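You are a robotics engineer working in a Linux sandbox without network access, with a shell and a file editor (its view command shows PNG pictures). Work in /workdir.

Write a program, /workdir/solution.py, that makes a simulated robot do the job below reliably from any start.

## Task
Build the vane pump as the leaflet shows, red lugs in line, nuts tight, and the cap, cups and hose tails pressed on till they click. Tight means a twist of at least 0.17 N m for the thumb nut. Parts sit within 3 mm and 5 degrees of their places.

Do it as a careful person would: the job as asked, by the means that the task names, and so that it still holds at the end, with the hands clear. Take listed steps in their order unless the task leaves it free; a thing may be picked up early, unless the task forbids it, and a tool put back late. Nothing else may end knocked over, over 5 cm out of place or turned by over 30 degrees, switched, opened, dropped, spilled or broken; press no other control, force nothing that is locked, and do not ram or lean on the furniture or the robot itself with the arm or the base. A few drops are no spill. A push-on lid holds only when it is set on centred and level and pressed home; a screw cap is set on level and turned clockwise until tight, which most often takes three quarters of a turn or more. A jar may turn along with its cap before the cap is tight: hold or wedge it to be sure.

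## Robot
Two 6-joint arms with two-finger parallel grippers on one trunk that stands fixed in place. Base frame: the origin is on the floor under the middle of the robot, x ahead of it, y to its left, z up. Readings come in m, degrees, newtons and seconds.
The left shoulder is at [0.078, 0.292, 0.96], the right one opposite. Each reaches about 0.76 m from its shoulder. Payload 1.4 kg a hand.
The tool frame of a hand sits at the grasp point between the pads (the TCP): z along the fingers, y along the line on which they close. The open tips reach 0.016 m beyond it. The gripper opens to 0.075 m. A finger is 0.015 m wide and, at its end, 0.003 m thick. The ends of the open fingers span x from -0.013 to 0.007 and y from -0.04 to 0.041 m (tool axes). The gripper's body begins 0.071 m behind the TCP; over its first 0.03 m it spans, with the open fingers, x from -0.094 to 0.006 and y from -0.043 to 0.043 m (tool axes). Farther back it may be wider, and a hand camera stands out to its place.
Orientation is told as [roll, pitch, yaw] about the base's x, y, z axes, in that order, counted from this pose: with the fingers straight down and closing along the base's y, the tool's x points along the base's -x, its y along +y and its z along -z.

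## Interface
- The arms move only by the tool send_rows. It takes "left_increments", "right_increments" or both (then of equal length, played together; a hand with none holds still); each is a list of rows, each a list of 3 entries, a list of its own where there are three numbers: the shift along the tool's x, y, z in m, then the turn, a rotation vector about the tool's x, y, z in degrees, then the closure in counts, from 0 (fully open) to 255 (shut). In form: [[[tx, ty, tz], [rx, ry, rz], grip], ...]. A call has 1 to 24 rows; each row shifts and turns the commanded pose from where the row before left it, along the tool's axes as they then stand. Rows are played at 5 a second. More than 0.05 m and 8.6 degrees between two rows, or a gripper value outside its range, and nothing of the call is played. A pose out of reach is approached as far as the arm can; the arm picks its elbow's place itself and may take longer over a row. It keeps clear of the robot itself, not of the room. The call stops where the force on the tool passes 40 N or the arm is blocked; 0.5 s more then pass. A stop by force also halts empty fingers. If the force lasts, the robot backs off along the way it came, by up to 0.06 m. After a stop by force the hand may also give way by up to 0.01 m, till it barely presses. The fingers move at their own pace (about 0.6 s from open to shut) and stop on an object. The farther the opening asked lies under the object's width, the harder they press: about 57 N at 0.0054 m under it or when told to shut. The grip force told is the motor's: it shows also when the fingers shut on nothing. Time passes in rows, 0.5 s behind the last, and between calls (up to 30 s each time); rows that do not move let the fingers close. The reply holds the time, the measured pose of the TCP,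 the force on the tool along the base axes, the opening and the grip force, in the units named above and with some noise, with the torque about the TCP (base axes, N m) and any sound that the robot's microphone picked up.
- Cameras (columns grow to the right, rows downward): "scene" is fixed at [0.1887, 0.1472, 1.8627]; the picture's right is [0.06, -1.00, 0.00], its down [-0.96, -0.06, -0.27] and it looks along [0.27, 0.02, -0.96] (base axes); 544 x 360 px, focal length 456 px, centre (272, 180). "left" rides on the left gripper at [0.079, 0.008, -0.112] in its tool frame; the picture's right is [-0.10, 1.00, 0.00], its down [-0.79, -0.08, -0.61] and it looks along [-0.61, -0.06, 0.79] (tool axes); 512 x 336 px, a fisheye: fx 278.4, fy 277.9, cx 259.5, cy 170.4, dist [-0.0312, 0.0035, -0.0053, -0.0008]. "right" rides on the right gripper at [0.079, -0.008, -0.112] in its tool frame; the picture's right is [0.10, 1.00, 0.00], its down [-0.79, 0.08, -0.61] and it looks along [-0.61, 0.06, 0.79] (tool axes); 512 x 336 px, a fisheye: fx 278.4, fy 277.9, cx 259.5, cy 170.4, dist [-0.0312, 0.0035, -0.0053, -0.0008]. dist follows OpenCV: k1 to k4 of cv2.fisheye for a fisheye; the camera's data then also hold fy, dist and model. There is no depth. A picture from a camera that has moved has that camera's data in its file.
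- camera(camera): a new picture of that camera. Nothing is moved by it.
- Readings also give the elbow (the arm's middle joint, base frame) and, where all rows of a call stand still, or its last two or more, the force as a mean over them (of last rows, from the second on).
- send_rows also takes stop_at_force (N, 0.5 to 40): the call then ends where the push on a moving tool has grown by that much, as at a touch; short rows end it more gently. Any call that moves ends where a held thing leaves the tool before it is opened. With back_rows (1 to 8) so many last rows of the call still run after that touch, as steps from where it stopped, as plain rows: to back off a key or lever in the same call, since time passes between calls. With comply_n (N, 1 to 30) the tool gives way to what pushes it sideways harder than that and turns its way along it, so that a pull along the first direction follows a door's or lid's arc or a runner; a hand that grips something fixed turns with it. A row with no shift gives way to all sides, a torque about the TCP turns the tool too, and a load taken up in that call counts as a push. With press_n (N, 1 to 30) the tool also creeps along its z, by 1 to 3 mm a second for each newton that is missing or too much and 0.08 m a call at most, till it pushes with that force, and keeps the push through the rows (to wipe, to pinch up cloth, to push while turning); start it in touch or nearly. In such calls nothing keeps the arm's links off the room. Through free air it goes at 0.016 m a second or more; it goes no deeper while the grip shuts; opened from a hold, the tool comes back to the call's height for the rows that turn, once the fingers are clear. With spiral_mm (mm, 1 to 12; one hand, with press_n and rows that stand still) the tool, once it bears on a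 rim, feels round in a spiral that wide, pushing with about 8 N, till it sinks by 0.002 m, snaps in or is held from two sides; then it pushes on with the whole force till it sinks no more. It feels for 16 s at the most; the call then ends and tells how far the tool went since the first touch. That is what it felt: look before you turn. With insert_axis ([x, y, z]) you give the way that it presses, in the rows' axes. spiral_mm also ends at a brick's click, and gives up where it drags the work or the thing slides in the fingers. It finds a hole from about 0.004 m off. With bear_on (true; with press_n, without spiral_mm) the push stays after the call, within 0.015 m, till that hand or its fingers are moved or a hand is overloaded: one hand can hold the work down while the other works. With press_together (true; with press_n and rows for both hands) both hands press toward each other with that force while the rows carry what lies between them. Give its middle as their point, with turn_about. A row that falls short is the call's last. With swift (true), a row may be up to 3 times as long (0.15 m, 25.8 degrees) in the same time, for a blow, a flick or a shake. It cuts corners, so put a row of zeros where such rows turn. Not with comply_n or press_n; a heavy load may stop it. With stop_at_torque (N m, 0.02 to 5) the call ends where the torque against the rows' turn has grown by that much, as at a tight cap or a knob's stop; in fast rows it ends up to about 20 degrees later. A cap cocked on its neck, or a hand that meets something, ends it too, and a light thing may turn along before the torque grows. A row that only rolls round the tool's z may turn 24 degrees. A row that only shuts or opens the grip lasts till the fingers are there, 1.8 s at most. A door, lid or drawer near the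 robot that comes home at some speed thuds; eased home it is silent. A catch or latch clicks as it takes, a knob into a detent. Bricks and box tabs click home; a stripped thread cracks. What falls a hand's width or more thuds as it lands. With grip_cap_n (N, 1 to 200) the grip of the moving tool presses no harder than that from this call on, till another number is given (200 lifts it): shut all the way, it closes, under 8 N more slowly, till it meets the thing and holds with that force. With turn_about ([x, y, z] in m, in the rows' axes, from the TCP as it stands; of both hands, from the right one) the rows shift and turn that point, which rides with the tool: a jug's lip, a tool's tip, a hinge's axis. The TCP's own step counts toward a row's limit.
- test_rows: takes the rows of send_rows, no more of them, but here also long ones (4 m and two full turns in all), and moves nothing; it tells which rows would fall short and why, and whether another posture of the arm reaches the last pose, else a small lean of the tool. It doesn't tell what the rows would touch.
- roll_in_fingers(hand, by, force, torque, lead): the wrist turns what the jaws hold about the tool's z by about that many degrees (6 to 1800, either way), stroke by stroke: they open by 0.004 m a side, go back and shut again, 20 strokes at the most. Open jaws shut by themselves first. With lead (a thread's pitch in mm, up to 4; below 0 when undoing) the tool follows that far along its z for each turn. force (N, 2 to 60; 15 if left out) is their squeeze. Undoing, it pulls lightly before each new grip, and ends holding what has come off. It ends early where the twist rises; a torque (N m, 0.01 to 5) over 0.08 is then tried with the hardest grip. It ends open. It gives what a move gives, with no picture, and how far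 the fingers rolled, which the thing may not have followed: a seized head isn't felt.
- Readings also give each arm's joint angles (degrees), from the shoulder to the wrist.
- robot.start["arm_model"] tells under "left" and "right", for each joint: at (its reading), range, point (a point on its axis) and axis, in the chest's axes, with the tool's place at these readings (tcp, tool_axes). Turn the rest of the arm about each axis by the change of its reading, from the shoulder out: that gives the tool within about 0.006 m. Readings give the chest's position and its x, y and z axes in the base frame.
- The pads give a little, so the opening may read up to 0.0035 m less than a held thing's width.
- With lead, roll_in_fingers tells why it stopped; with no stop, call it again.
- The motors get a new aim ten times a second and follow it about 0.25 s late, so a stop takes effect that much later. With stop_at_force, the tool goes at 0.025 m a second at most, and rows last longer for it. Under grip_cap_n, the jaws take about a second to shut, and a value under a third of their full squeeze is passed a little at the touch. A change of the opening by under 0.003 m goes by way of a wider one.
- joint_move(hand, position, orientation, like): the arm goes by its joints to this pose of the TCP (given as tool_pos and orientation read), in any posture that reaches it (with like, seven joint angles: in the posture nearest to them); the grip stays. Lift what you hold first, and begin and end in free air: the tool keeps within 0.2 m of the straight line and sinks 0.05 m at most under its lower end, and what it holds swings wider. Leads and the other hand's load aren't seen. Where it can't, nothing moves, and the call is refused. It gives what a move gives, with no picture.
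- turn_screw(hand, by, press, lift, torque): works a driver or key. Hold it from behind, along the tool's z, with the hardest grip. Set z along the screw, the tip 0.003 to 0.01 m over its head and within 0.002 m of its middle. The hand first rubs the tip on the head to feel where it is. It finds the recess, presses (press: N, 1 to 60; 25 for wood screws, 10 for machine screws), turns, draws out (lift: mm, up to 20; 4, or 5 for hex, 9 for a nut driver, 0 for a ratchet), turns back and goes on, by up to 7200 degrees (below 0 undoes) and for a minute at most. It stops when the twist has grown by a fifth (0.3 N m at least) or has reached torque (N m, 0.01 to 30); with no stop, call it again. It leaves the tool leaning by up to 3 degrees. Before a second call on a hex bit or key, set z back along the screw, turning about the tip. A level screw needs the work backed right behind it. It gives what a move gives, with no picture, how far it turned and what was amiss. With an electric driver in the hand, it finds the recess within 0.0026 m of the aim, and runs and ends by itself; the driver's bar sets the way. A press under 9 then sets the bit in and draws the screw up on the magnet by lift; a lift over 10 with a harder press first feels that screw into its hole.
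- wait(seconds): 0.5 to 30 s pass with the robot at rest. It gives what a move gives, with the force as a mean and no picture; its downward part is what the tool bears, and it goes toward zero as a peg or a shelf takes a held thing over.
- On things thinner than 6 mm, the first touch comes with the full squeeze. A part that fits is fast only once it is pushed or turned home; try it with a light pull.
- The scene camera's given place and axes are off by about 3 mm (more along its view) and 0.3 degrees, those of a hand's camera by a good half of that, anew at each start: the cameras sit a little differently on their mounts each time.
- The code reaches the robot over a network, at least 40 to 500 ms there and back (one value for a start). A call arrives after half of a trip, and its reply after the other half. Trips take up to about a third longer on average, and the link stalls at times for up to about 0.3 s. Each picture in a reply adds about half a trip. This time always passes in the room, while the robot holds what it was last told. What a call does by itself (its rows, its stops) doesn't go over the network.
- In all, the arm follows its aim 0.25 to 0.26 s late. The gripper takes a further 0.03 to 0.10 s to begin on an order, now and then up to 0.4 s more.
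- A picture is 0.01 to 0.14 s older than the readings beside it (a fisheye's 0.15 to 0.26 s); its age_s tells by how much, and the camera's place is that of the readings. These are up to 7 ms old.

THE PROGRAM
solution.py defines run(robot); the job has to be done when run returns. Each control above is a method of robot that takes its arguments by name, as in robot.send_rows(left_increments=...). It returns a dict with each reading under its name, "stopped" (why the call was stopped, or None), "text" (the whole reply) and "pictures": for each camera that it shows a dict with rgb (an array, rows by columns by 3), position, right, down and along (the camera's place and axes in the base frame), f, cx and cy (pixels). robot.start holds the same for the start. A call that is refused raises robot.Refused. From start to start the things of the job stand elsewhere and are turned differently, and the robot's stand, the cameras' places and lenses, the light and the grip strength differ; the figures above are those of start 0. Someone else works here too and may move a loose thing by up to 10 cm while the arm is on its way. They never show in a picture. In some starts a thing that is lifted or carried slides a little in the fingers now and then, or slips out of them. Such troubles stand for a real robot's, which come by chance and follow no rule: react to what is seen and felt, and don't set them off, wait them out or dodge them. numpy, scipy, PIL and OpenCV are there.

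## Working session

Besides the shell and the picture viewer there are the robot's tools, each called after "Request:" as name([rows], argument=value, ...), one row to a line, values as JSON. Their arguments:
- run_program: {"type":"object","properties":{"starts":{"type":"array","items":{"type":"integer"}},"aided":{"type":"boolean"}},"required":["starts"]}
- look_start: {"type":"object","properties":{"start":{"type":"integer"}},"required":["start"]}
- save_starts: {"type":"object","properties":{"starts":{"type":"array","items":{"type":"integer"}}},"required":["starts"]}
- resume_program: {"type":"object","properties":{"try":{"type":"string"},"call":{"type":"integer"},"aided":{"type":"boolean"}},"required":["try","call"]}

Start 0 reads:
time: 0.0
left_tool_pos: [0.2812, 0.1781, 1.0077]
left_orientation: [-0.4, -0.1, -0.1]
left_wrist_force: [0.9, 0.2, 0.3]
left_wrist_torque: [-0.01, 0.0, 0.01]
left_gripper_width: 0.075
left_grasp_force: 0.0
left_joint angles: [24.5, 4.3, 0.0, 93.9, 81.6, 89.6, 24.4]
left_elbow: [0.096, 0.283, 1.223]
right_tool_pos: [0.2639, -0.0715, 1.0079]
right_orientation: [0.0, -0.4, 0.3]
right_wrist_force: [-0.9, -0.5, 0.0]
right_wrist_torque: [0.0, 0.0, -0.02]
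right_gripper_width: 0.075
right_grasp_force: 0.0
right_joint angles: [42.8, 14.5, 0.0, 81.8, 83.4, 90.3, 42.5]
right_elbow: [0.1229, -0.2418, 1.2161]
chest position: [0.0, -0.0001, 0.9599]
chest axes: [[1.0, 0.0004, 0.0], [-0.0004, 1.0, 0.0], [0.0, 0.0, 1.0]]
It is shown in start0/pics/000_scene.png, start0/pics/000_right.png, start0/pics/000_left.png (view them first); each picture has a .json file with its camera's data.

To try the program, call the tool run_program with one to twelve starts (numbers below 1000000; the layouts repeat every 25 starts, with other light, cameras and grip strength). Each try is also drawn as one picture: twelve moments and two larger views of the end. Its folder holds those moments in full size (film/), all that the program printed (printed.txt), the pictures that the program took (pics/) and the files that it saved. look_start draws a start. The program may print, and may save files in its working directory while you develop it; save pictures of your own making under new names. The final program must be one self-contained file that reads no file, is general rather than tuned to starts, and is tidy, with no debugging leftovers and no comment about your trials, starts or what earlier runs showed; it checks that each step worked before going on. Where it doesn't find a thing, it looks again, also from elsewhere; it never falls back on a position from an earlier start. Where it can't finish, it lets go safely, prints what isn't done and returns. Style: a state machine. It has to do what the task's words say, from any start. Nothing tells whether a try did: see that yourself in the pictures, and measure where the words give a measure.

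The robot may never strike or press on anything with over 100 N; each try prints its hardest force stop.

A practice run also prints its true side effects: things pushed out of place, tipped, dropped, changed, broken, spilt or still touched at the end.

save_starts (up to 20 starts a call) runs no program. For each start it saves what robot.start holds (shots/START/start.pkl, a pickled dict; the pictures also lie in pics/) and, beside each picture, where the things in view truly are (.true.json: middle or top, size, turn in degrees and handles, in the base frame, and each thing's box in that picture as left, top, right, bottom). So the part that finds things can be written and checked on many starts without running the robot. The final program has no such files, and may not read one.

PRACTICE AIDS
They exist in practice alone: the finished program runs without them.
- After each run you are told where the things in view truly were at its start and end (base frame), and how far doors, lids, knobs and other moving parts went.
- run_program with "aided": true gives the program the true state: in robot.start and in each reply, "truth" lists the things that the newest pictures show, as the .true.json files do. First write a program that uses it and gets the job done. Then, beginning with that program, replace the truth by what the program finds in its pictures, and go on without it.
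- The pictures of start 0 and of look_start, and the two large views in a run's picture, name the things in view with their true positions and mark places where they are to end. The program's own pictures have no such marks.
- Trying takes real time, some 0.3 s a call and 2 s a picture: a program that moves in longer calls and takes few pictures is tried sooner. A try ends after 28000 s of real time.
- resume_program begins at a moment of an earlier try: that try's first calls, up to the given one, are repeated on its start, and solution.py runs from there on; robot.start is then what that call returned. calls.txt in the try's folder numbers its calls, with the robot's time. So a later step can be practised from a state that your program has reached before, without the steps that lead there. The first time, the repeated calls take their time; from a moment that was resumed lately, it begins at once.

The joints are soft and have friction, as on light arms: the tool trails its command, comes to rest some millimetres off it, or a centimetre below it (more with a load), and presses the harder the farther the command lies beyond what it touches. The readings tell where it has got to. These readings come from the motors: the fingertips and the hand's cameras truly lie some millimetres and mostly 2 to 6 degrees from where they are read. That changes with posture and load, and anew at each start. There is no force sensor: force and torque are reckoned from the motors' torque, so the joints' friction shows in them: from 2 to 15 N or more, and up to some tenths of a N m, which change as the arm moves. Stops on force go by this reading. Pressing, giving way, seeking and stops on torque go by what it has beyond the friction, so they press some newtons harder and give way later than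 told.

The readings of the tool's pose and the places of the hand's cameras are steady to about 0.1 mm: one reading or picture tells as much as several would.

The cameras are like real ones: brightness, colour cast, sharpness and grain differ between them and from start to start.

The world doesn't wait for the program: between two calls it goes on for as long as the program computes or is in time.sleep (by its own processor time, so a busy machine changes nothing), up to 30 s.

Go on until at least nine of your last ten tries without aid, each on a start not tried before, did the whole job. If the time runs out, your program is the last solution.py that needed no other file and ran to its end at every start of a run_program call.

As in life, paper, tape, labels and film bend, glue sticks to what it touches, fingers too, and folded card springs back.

```bash
cd /workdir; ls -laR . | head -50; nproc; free -g; python3 -c "import numpy, scipy, cv2, PIL; print(numpy.__version__, scipy.__version__, cv2.__version__, PIL.__version__)"; pip list 2>/dev/null | head -50
```

```text
.:
total 16
drwxr-xr-x  4 agent agent 4096 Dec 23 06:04 .
drwxr-xr-x 22 root  root  4096 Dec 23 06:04 ..
drwxr-xr-x  2 agent agent 4096 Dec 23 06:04 pics
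drwxr-xr-x  3 agent agent 4096 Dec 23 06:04 start0

./pics:
total 8
drwxr-xr-x 2 agent agent 4096 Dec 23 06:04 .
drwxr-xr-x 4 agent agent 4096 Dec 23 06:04 ..

./start0:
total 12
drwxr-xr-x 3 agent agent 4096 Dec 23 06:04 .
drwxr-xr-x 4 agent agent 4096 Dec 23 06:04 ..
drwxr-xr-x 2 agent agent 4096 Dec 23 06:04 pics

./start0/pics:
total 856
drwxr-xr-x 2 agent agent   4096 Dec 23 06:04 .
drwxr-xr-x 3 agent agent   4096 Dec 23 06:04 ..
-rw-r--r-- 1 agent agent    273 Jan  1  1970 000_left.json
-rw-r--r-- 1 agent agent 277659 Jan  1  1970 000_left.png
-rw-r--r-- 1 agent agent    277 Jan  1  1970 000_right.json
-rw-r--r-- 1 agent agent 240783 Jan  1  1970 000_right.png
-rw-r--r-- 1 agent agent    197 Jan  1  1970 000_scene.json
-rw-r--r-- 1 agent agent 334527 Jan  1  1970 000_scene.png
2
               total        used        free      shared  buff/cache   available
Mem:               3           0           3           0           0           3
Swap:              0           0           0
2.3.5 1.16.1 4.12.0 12.3.0
```

View /workdir/start0/pics/000_scene.png

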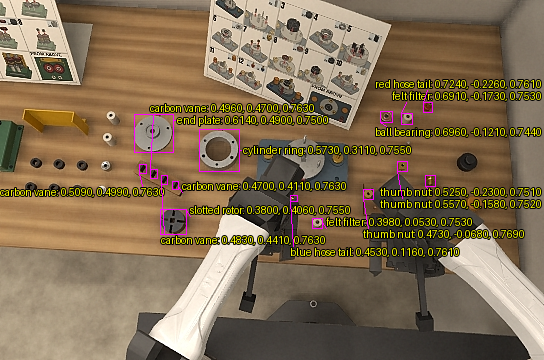

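View /workdir/start0/pics/000_right.png

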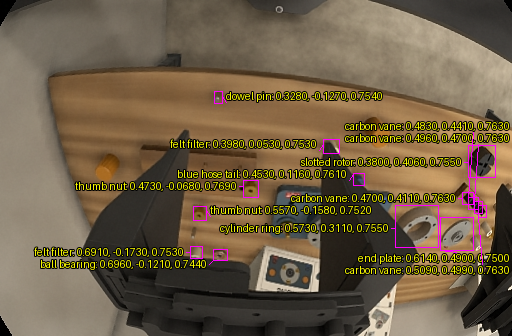

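View /workdir/start0/pics/000_left.png

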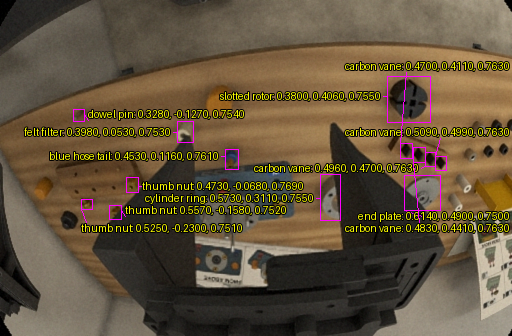

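Request:
save_starts(starts=[0,1,2,3,4,5,6,7,8,9,10,11,12])

```text
shots/0: start.pkl, pics/000_scene.true.json, pics/000_right.true.json, pics/000_left.true.json
shots/1: start.pkl, pics/000_scene.true.json, pics/000_right.true.json, pics/000_left.true.json
shots/2: start.pkl, pics/000_scene.true.json, pics/000_right.true.json, pics/000_left.true.json
shots/3: start.pkl, pics/000_scene.true.json, pics/000_right.true.json, pics/000_left.true.json
shots/4: start.pkl, pics/000_scene.true.json, pics/000_right.true.json, pics/000_left.true.json
shots/5: start.pkl, pics/000_scene.true.json, pics/000_right.true.json, pics/000_left.true.json
shots/6: start.pkl, pics/000_scene.true.json, pics/000_right.true.json, pics/000_left.true.json
shots/7: start.pkl, pics/000_scene.true.json, pics/000_right.true.json, pics/000_left.true.json
shots/8: start.pkl, pics/000_scene.true.json, pics/000_right.true.json, pics/000_left.true.json
shots/9: start.pkl, pics/000_scene.true.json, pics/000_right.true.json, pics/000_left.true.json
shots/10: start.pkl, pics/000_scene.true.json, pics/000_right.true.json, pics/000_left.true.json
shots/11: start.pkl, pics/000_scene.true.json, pics/000_right.true.json, pics/000_left.true.json
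shots/12: start.pkl, pics/000_scene.true.json, pics/000_right.true.json, pics/000_left.true.json
```

```bash
cd /workdir; cat start0/pics/*.json; echo; ls -R shots | head -40
```

```text
{"position": [0.202, 0.1866, 1.1203], "right": [0.1, 0.9949, -0.0081], "down": [0.7871, -0.074, 0.6124], "along": [0.6087, -0.0676, -0.7905], "f": 278.4, "cx": 259.5, "cy": 170.4, "fy": 277.9, "dist": [-0.0312, 0.0035, -0.0053, -0.0008], "model": "fisheye", "age_s": 0.207}{"position": [0.184, -0.0797, 1.1204], "right": [-0.1013, 0.9949, -0.0002], "down": [0.7834, 0.0799, 0.6164], "along": [0.6132, 0.0623, -0.7874], "f": 278.4, "cx": 259.5, "cy": 170.4, "fy": 277.9, "dist": [-0.0312, 0.0035, -0.0053, -0.0008], "model": "fisheye", "age_s": 0.223}{"position": [0.1887, 0.1472, 1.8627], "right": [0.062, -0.9981, 0.0], "down": [-0.9615, -0.0597, -0.2681], "along": [0.2676, 0.0166, -0.9634], "f": 456.2, "cx": 272.0, "cy": 180.0, "age_s": 0.101}
shots:
0
1
10
11
12
2
3
4
5
6
7
8
9

shots/0:
pics
start.pkl

shots/0/pics:
000_left.json
000_left.png
000_left.true.json
000_right.json
000_right.png
000_right.true.json
000_scene.json
000_scene.png
000_scene.true.json

shots/1:
pics
start.pkl

shots/1/pics:
000_left.json
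000_left.png
000_left.true.json
000_right.json
000_right.png
```

```bash
cd /workdir; cat shots/0/pics/000_scene.true.json; echo; cat shots/0/pics/000_left.true.json; echo;  python3 -c "
import pickle
s=pickle.load(open('shots/0/start.pkl','rb'))
for k,v in s.items():
    if k=='pictures':
        for c,p in v.items(): print(c,{a:(b if a!='rgb' else b.shape) for a,b in p.items()})
    else: print(k,':',v)
"
```

```text
{"time_s": 0.0, "things": [{"name": "slotted rotor", "centre": [0.38, 0.406, 0.755], "size": [0.057, 0.057, 0.03], "yaw": 87.0, "tilt": 0, "foot_top_z": [0.74, 0.77], "box": [160, 209, 186, 234]}, {"name": "cylinder ring", "centre": [0.573, 0.311, 0.755], "size": [0.1, 0.106, 0.03], "yaw": 90.0, "tilt": 0, "foot_top_z": [0.74, 0.77], "box": [199, 129, 239, 171]}, {"name": "end plate", "centre": [0.614, 0.49, 0.75], "size": [0.1, 0.106, 0.02], "yaw": 84.0, "tilt": 0, "foot_top_z": [0.74, 0.76], "box": [134, 114, 173, 152]}, {"name": "carbon vane", "centre": [0.509, 0.499, 0.763], "size": [0.017, 0.005, 0.029], "yaw": -24.0, "tilt": 0, "foot_top_z": [0.748, 0.777], "box": [139, 164, 146, 173]}, {"name": "carbon vane", "centre": [0.496, 0.47, 0.763], "size": [0.017, 0.005, 0.029], "yaw": -24.0, "tilt": 0, "foot_top_z": [0.748, 0.777], "box": [150, 169, 157, 178]}, {"name": "carbon vane", "centre": [0.483, 0.441, 0.763], "size": [0.017, 0.005, 0.029], "yaw": -24.0, "tilt": 0, "foot_top_z": [0.748, 0.777], "box": [161, 175, 167, 184]}, {"name": "carbon vane", "centre": [0.47, 0.411, 0.763], "size": [0.017, 0.005, 0.029], "yaw": -24.0, "tilt": 0, "foot_top_z": [0.748, 0.777], "box": [172, 181, 178, 189]}, {"name": "dowel pin", "centre": [0.328, -0.127, 0.754], "size": [0.008, 0.008, 0.028], "yaw": 2.0, "tilt": 0, "foot_top_z": [0.74, 0.768]}, {"name": "ball bearing",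 "centre": [0.696, -0.121, 0.744], "size": [0.03, 0.03, 0.009], "yaw": -163.0, "tilt": 0, "foot_top_z": [0.74, 0.749], "box": [380, 111, 392, 122]}, {"name": "felt filter", "centre": [0.398, 0.053, 0.753], "size": [0.022, 0.022, 0.026], "yaw": -117.0, "tilt": 0, "foot_top_z": [0.74, 0.766], "box": [312, 218, 322, 228]}, {"name": "felt filter", "centre": [0.691, -0.173, 0.753], "size": [0.022, 0.022, 0.026], "yaw": -151.0, "tilt": 0, "foot_top_z": [0.74, 0.766], "box": [401, 113, 412, 124]}, {"name": "thumb nut", "centre": [0.525, -0.23, 0.751], "size": [0.022, 0.022, 0.024], "yaw": -92.0, "tilt": 90, "foot_top_z": [0.738, 0.764], "box": [425, 175, 435, 186]}, {"name": "thumb nut", "centre": [0.557, -0.158, 0.752], "size": [0.022, 0.022, 0.024], "yaw": -34.0, "tilt": 0, "foot_top_z": [0.74, 0.764], "box": [397, 161, 407, 171]}, {"name": "thumb nut", "centre": [0.473, -0.068, 0.769], "size": [0.022, 0.022, 0.024], "yaw": 138.0, "tilt": 0, "foot_top_z": [0.757, 0.781], "box": [363, 189, 373, 199]}, {"name": "blue hose tail", "centre": [0.453, 0.116, 0.761], "size": [0.02, 0.02, 0.043], "yaw": -90.0, "tilt": 0, "foot_top_z": [0.74, 0.783], "box": [290, 195, 297, 201]}, {"name": "red hose tail", "centre": [0.724, -0.226, 0.761], "size": [0.02, 0.02, 0.043], "yaw": 147.0, "tilt": 0, "foot_top_z": [0.74, 0.783], "box": [423, 102, 432, 112]}]}
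{"time_s": 0.0, "things": [{"name": "slotted rotor", "centre": [0.38, 0.406, 0.755], "size": [0.057, 0.057, 0.03], "yaw": 87.0, "tilt": 0, "foot_top_z": [0.74, 0.77], "box": [387, 76, 430, 122]}, {"name": "cylinder ring", "centre": [0.573, 0.311, 0.755], "size": [0.1, 0.106, 0.03], "yaw": 90.0, "tilt": 0, "foot_top_z": [0.74, 0.77], "box": [320, 174, 340, 220]}, {"name": "end plate", "centre": [0.614, 0.49, 0.75], "size": [0.1, 0.106, 0.02], "yaw": 84.0, "tilt": 0, "foot_top_z": [0.74, 0.76], "box": [404, 175, 440, 210]}, {"name": "carbon vane", "centre": [0.509, 0.499, 0.763], "size": [0.017, 0.005, 0.029], "yaw": -24.0, "tilt": 0, "foot_top_z": [0.748, 0.777], "box": [435, 156, 446, 170]}, {"name": "carbon vane", "centre": [0.496, 0.47, 0.763], "size": [0.017, 0.005, 0.029], "yaw": -24.0, "tilt": 0, "foot_top_z": [0.748, 0.777], "box": [425, 152, 435, 166]}, {"name": "carbon vane", "centre": [0.483, 0.441, 0.763], "size": [0.017, 0.005, 0.029], "yaw": -24.0, "tilt": 0, "foot_top_z": [0.748, 0.777], "box": [413, 147, 425, 162]}, {"name": "carbon vane", "centre": [0.47, 0.411, 0.763], "size": [0.017, 0.005, 0.029], "yaw": -24.0, "tilt": 0, "foot_top_z": [0.748, 0.777], "box": [400, 143, 412, 158]}, {"name": "dowel pin", "centre": [0.328, -0.127, 0.754], "size": [0.008, 0.008, 0.028], "yaw": 2.0, "tilt": 0, "foot_top_z": [0.74, 0.768], "box": [73, 109, 84, 121]}, {"name": "ball bearing", "centre": [0.696, -0.121, 0.744], "size": [0.03, 0.03, 0.009], "yaw": -163.0, "tilt": 0, "foot_top_z": [0.74, 0.749]}, {"name": "felt filter", "centre": [0.398, 0.053, 0.753], "size": [0.022, 0.022, 0.026], "yaw": -117.0, "tilt": 0, "foot_top_z": [0.74, 0.766], "box": [177, 121, 193, 142]}, {"name": "felt filter", "centre": [0.691, -0.173, 0.753], "size": [0.022, 0.022, 0.026], "yaw": -151.0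, "tilt": 0, "foot_top_z": [0.74, 0.766]}, {"name": "thumb nut", "centre": [0.525, -0.23, 0.751], "size": [0.022, 0.022, 0.024], "yaw": -92.0, "tilt": 90, "foot_top_z": [0.738, 0.764], "box": [81, 199, 92, 209]}, {"name": "thumb nut", "centre": [0.557, -0.158, 0.752], "size": [0.022, 0.022, 0.024], "yaw": -34.0, "tilt": 0, "foot_top_z": [0.74, 0.764], "box": [109, 205, 121, 219]}, {"name": "thumb nut", "centre": [0.473, -0.068, 0.769], "size": [0.022, 0.022, 0.024], "yaw": 138.0, "tilt": 0, "foot_top_z": [0.757, 0.781], "box": [126, 177, 138, 192]}, {"name": "blue hose tail", "centre": [0.453, 0.116, 0.761], "size": [0.02, 0.02, 0.043], "yaw": -90.0, "tilt": 0, "foot_top_z": [0.74, 0.783], "box": [225, 149, 238, 169]}, {"name": "red hose tail", "centre": [0.724, -0.226, 0.761], "size": [0.02, 0.02, 0.043], "yaw": 147.0, "tilt": 0, "foot_top_z": [0.74, 0.783]}]}
stopped : None
text : time: 0.0
left_tool_pos: [0.2812, 0.1781, 1.0077]
left_orientation: [-0.4, -0.1, -0.1]
left_wrist_force: [0.9, 0.2, 0.3]
left_wrist_torque: [-0.01, 0.0, 0.01]
left_gripper_width: 0.075
left_grasp_force: 0.0
left_joint angles: [24.5, 4.3, 0.0, 93.9, 81.6, 89.6, 24.4]
left_elbow: [0.096, 0.283, 1.223]
right_tool_pos: [0.2639, -0.0715, 1.0079]
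right_orientation: [0.0, -0.4, 0.3]
right_wrist_force: [-0.9, -0.5, 0.0]
right_wrist_torque: [0.0, 0.0, -0.02]
right_gripper_width: 0.075
right_grasp_force: 0.0
right_joint angles: [42.8, 14.5, 0.0, 81.8, 83.4, 90.3, 42.5]
right_elbow: [0.1229, -0.2418, 1.2161]
chest position: [0.0, -0.0001, 0.9599]
chest axes: [[1.0, 0.0004, 0.0], [-0.0004, 1.0, 0.0], [0.0, 0.0, 1.0]]
time : 0.0
left_tool_pos : [0.2812, 0.1781, 1.0077]
left_orientation : [-0.4, -0.1, -0.1]
left_wrist_force : [0.9, 0.2, 0.3]
left_wrist_torque : [-0.01, 0.0, 0.01]
left_gripper_width : 0.075
left_grasp_force : 0.0
left_joint angles : [24.5, 4.3, 0.0, 93.9, 81.6, 89.6, 24.4]
left_elbow : [0.096, 0.283, 1.223]
right_tool_pos : [0.2639, -0.0715, 1.0079]
right_orientation : [0.0, -0.4, 0.3]
right_wrist_force : [-0.9, -0.5, 0.0]
right_wrist_torque : [0.0, 0.0, -0.02]
right_gripper_width : 0.075
right_grasp_force : 0.0
right_joint angles : [42.8, 14.5, 0.0, 81.8, 83.4, 90.3, 42.5]
right_elbow : [0.1229, -0.2418, 1.2161]
chest position : [0.0, -0.0001, 0.9599]
chest axes : [[1.0, 0.0004, 0.0], [-0.0004, 1.0, 0.0], [0.0, 0.0, 1.0]]
scene {'position': array([0.1887, 0.1472, 1.8627]), 'right': array([ 0.062 , -0.9981,  0.    ]), 'down': array([-0.9615, -0.0597, -0.2681]), 'along': array([ 0.2676,  0.0166, -0.9634]), 'f': 456.2, 'cx': 272.0, 'cy': 180.0, 'age_s': 0.101, 'rgb': (360, 544, 3)}
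right {'position': array([ 0.184 , -0.0797,  1.1204]), 'right': array([-1.013e-01,  9.949e-01, -2.000e-04]), 'down': array([0.7834, 0.0799, 0.6164]), 'along': array([ 0.6132,  0.0623, -0.7874]), 'f': 278.4, 'cx': 259.5, 'cy': 170.4, 'fy': 277.9, 'dist': array([-0.0312,  0.0035, -0.0053, -0.0008]), 'model': 'fisheye', 'age_s': 0.223, 'rgb': (336, 512, 3)}
left {'position': array([0.202 , 0.1866, 1.1203]), 'right': array([ 0.1   ,  0.9949, -0.0081]), 'down': array([ 0.7871, -0.074 ,  0.6124]), 'along': array([ 0.6087, -0.0676, -0.7905]), 'f': 278.4, 'cx': 259.5, 'cy': 170.4, 'fy': 277.9, 'dist': array([-0.0312,  0.0035, -0.0053, -0.0008]), 'model': 'fisheye', 'age_s': 0.207, 'rgb': (336, 512, 3)}
arm_model : {'left': {'at': [24.47, 4.32, 0.0, 93.86, 81.56, 89.63, 24.35], 'range': [[-148.0, 173.0], [-88.0, 118.0], [0.0, 0.0], [2.0, 175.0], [-88.0, 88.0], [2.0, 178.0], [-118.0, 118.0]], 'point': [[0.06, 0.3, -0.0409], [0.0782, 0.2917, 0.0], [0.0782, 0.2917, 0.0], [0.0963, 0.2835, 0.2632], [0.3248, 0.1795, 0.2877], [0.3611, 0.163, 0.2139], [0.3252, 0.1791, 0.1785]], 'axis': [[0.0, 0.0, -1.0], [0.4142, 0.9102, 0.0], [0.0, 0.0, 0.0], [0.4142, 0.9102, 0.0], [0.4142, 0.9102, 0.0], [0.9102, -0.4142, 0.0044], [-0.0013, 0.0078, 1.0]], 'slides': [False, False, False, False, False, False, False], 'tcp': [0.2813, 0.1782, 0.0474], 'tool_axes': [[-1.0, 0.0021, -0.0013], [0.0021, 1.0, -0.0078], [0.0013, -0.0078, -1.0]]}, 'right': {'at': [42.79, 14.46, 0.0, 81.81, 83.42, 90.25, 42.54], 'range': [[-148.0, 173.0], [-88.0, 118.0], [0.0, 0.0], [2.0, 175.0], [-88.0, 88.0], [2.0, 178.0], [-118.0, 118.0]], 'point': [[0.06, -0.3, -0.0409], [0.0747, -0.2864, 0.0], [0.0747, -0.2864, 0.0], [0.123, -0.2416, 0.2556], [0.3066, -0.0717, 0.2885], [0.3359, -0.0446, 0.2147], [0.3071, -0.0714, 0.1792]], 'axis':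 [[0.0, 0.0, 1.0], [-0.6794, 0.7338, 0.0], [0.0, 0.0, 0.0], [-0.6794, 0.7338, 0.0], [-0.6794, 0.7338, 0.0], [-0.7338, -0.6794, -0.0053], [0.0069, 0.0004, -1.0]], 'slides': [False, False, False, False, False, False, False], 'tcp': [0.264, -0.0716, 0.0479], 'tool_axes': [[-1.0, -0.0044, -0.0069], [-0.0044, 1.0, 0.0004], [0.0069, 0.0004, -1.0]]}}
```

```bash
cd /workdir; mkdir -p v; python3 -c "
from PIL import Image
im=Image.open('shots/0/pics/000_scene.png'); im.resize((im.width*3,im.height*3),Image.LANCZOS).save('v/a.png')
im=Image.open('shots/0/pics/000_scene.png').crop((195,0,400,140)); im.resize((im.width*7,im.height*7),Image.LANCZOS).save('v/b.png')
"
```

```text
(no output)
```

View /workdir/v/a.png

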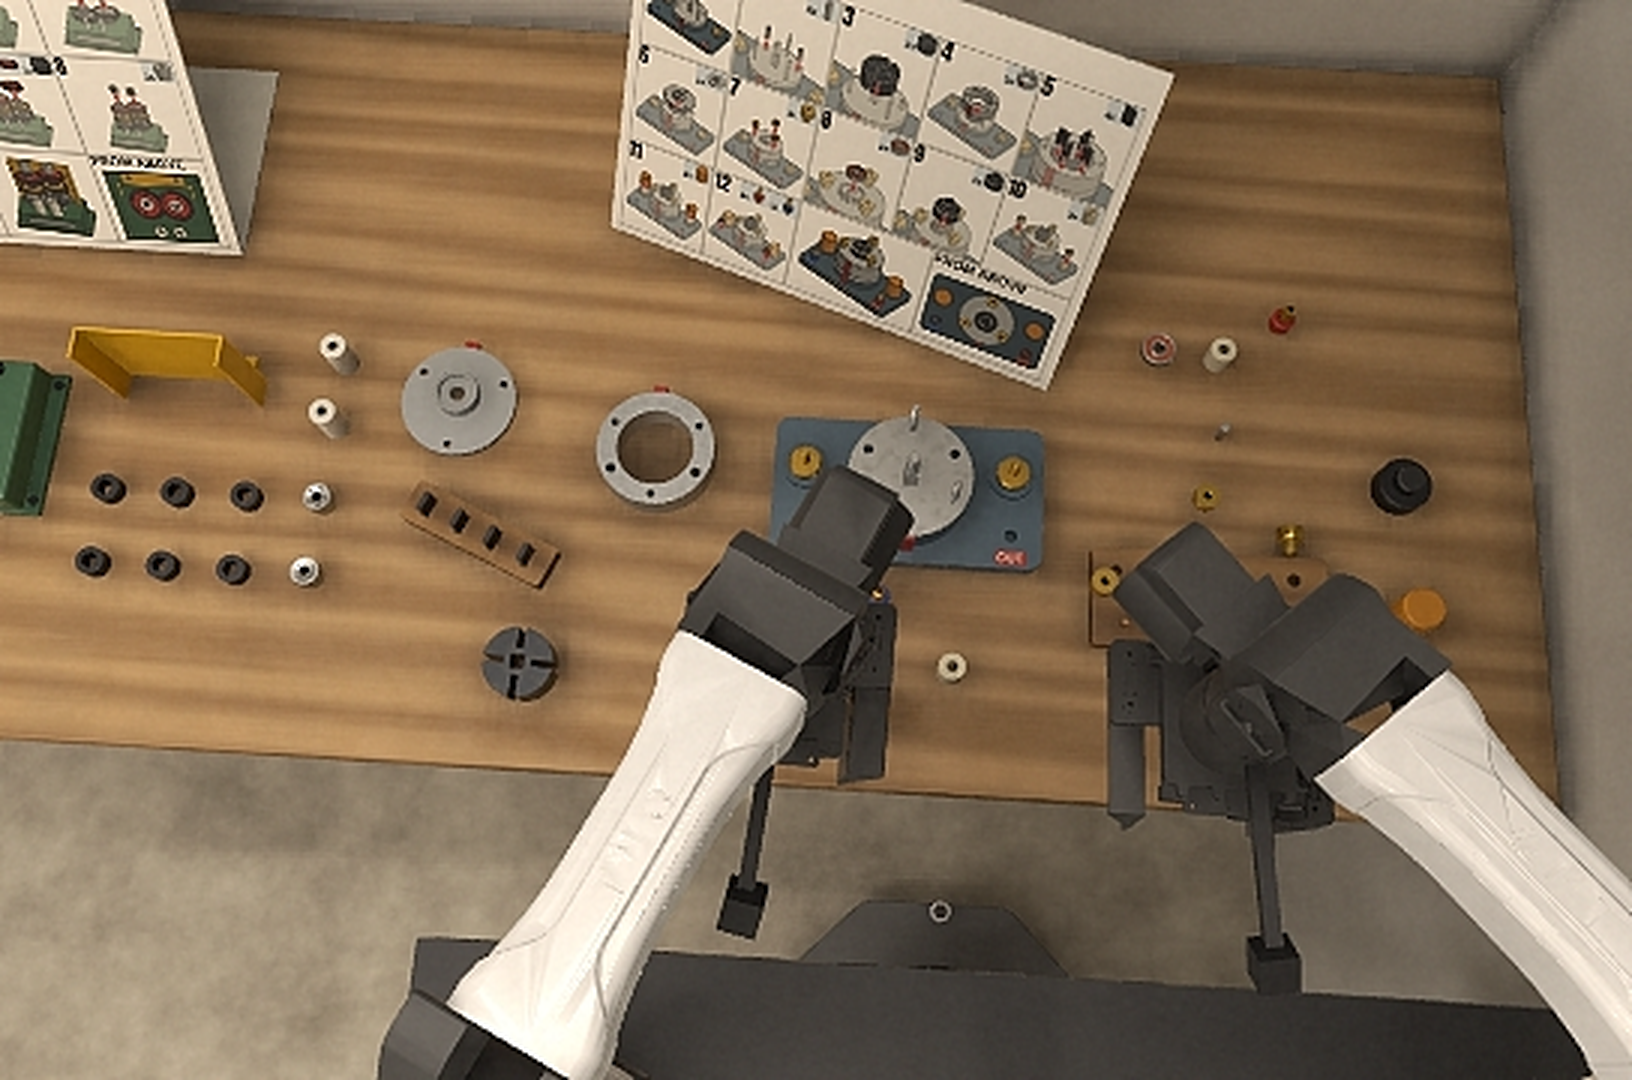

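View /workdir/v/b.png

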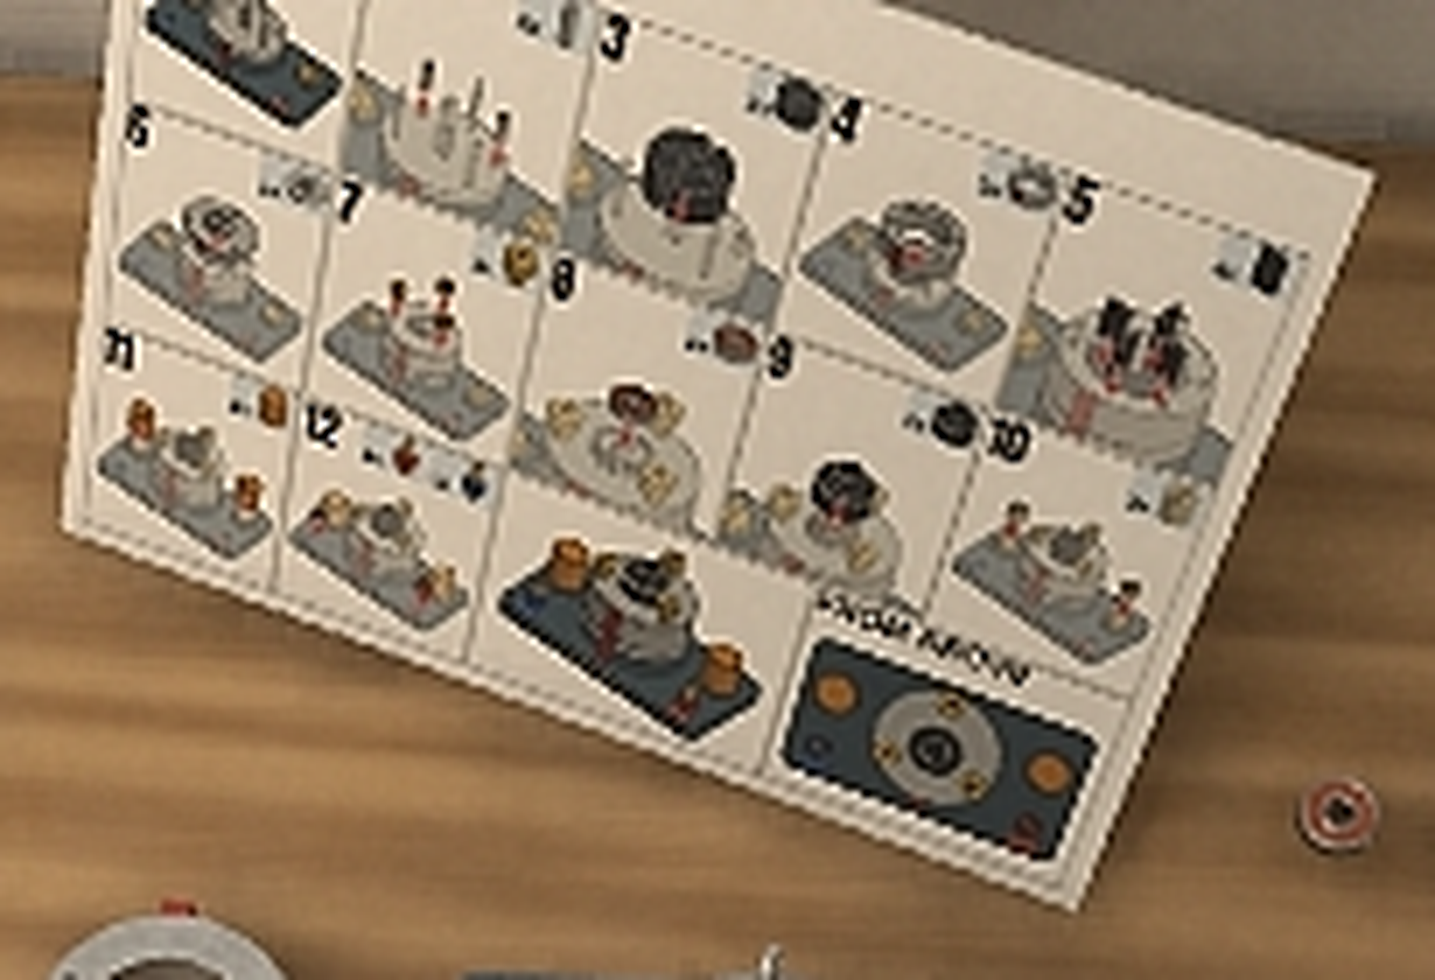

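Request:
save_starts(starts=[13,14,15,16,17,18,19,20,21,22,23,24])

```text
shots/13: start.pkl, pics/000_scene.true.json, pics/000_right.true.json, pics/000_left.true.json
shots/14: start.pkl, pics/000_scene.true.json, pics/000_right.true.json, pics/000_left.true.json
shots/15: start.pkl, pics/000_scene.true.json, pics/000_right.true.json, pics/000_left.true.json
shots/16: start.pkl, pics/000_scene.true.json, pics/000_right.true.json, pics/000_left.true.json
shots/17: start.pkl, pics/000_scene.true.json, pics/000_right.true.json, pics/000_left.true.json
shots/18: start.pkl, pics/000_scene.true.json, pics/000_right.true.json, pics/000_left.true.json
shots/19: start.pkl, pics/000_scene.true.json, pics/000_right.true.json, pics/000_left.true.json
shots/20: start.pkl, pics/000_scene.true.json, pics/000_right.true.json, pics/000_left.true.json
shots/21: start.pkl, pics/000_scene.true.json, pics/000_right.true.json, pics/000_left.true.json
shots/22: start.pkl, pics/000_scene.true.json, pics/000_right.true.json, pics/000_left.true.json
shots/23: start.pkl, pics/000_scene.true.json, pics/000_right.true.json, pics/000_left.true.json
shots/24: start.pkl, pics/000_scene.true.json, pics/000_right.true.json, pics/000_left.true.json
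```

```bash
cd /workdir; python3 -c "
from PIL import Image, ImageDraw
for k,ss in enumerate([range(1,10),range(10,19),range(19,25)]):
    W=Image.new('RGB',(544*3,360*3))
    for i,s in enumerate(ss):
        im=Image.open(f'shots/{s}/pics/000_scene.png').convert('RGB'); ImageDraw.Draw(im).text((5,345),str(s),fill='yellow')
        W.paste(im,(544*(i%3),360*(i//3)))
    W.save(f'v/m{k}.png')
"
```

```text
(no output)
```

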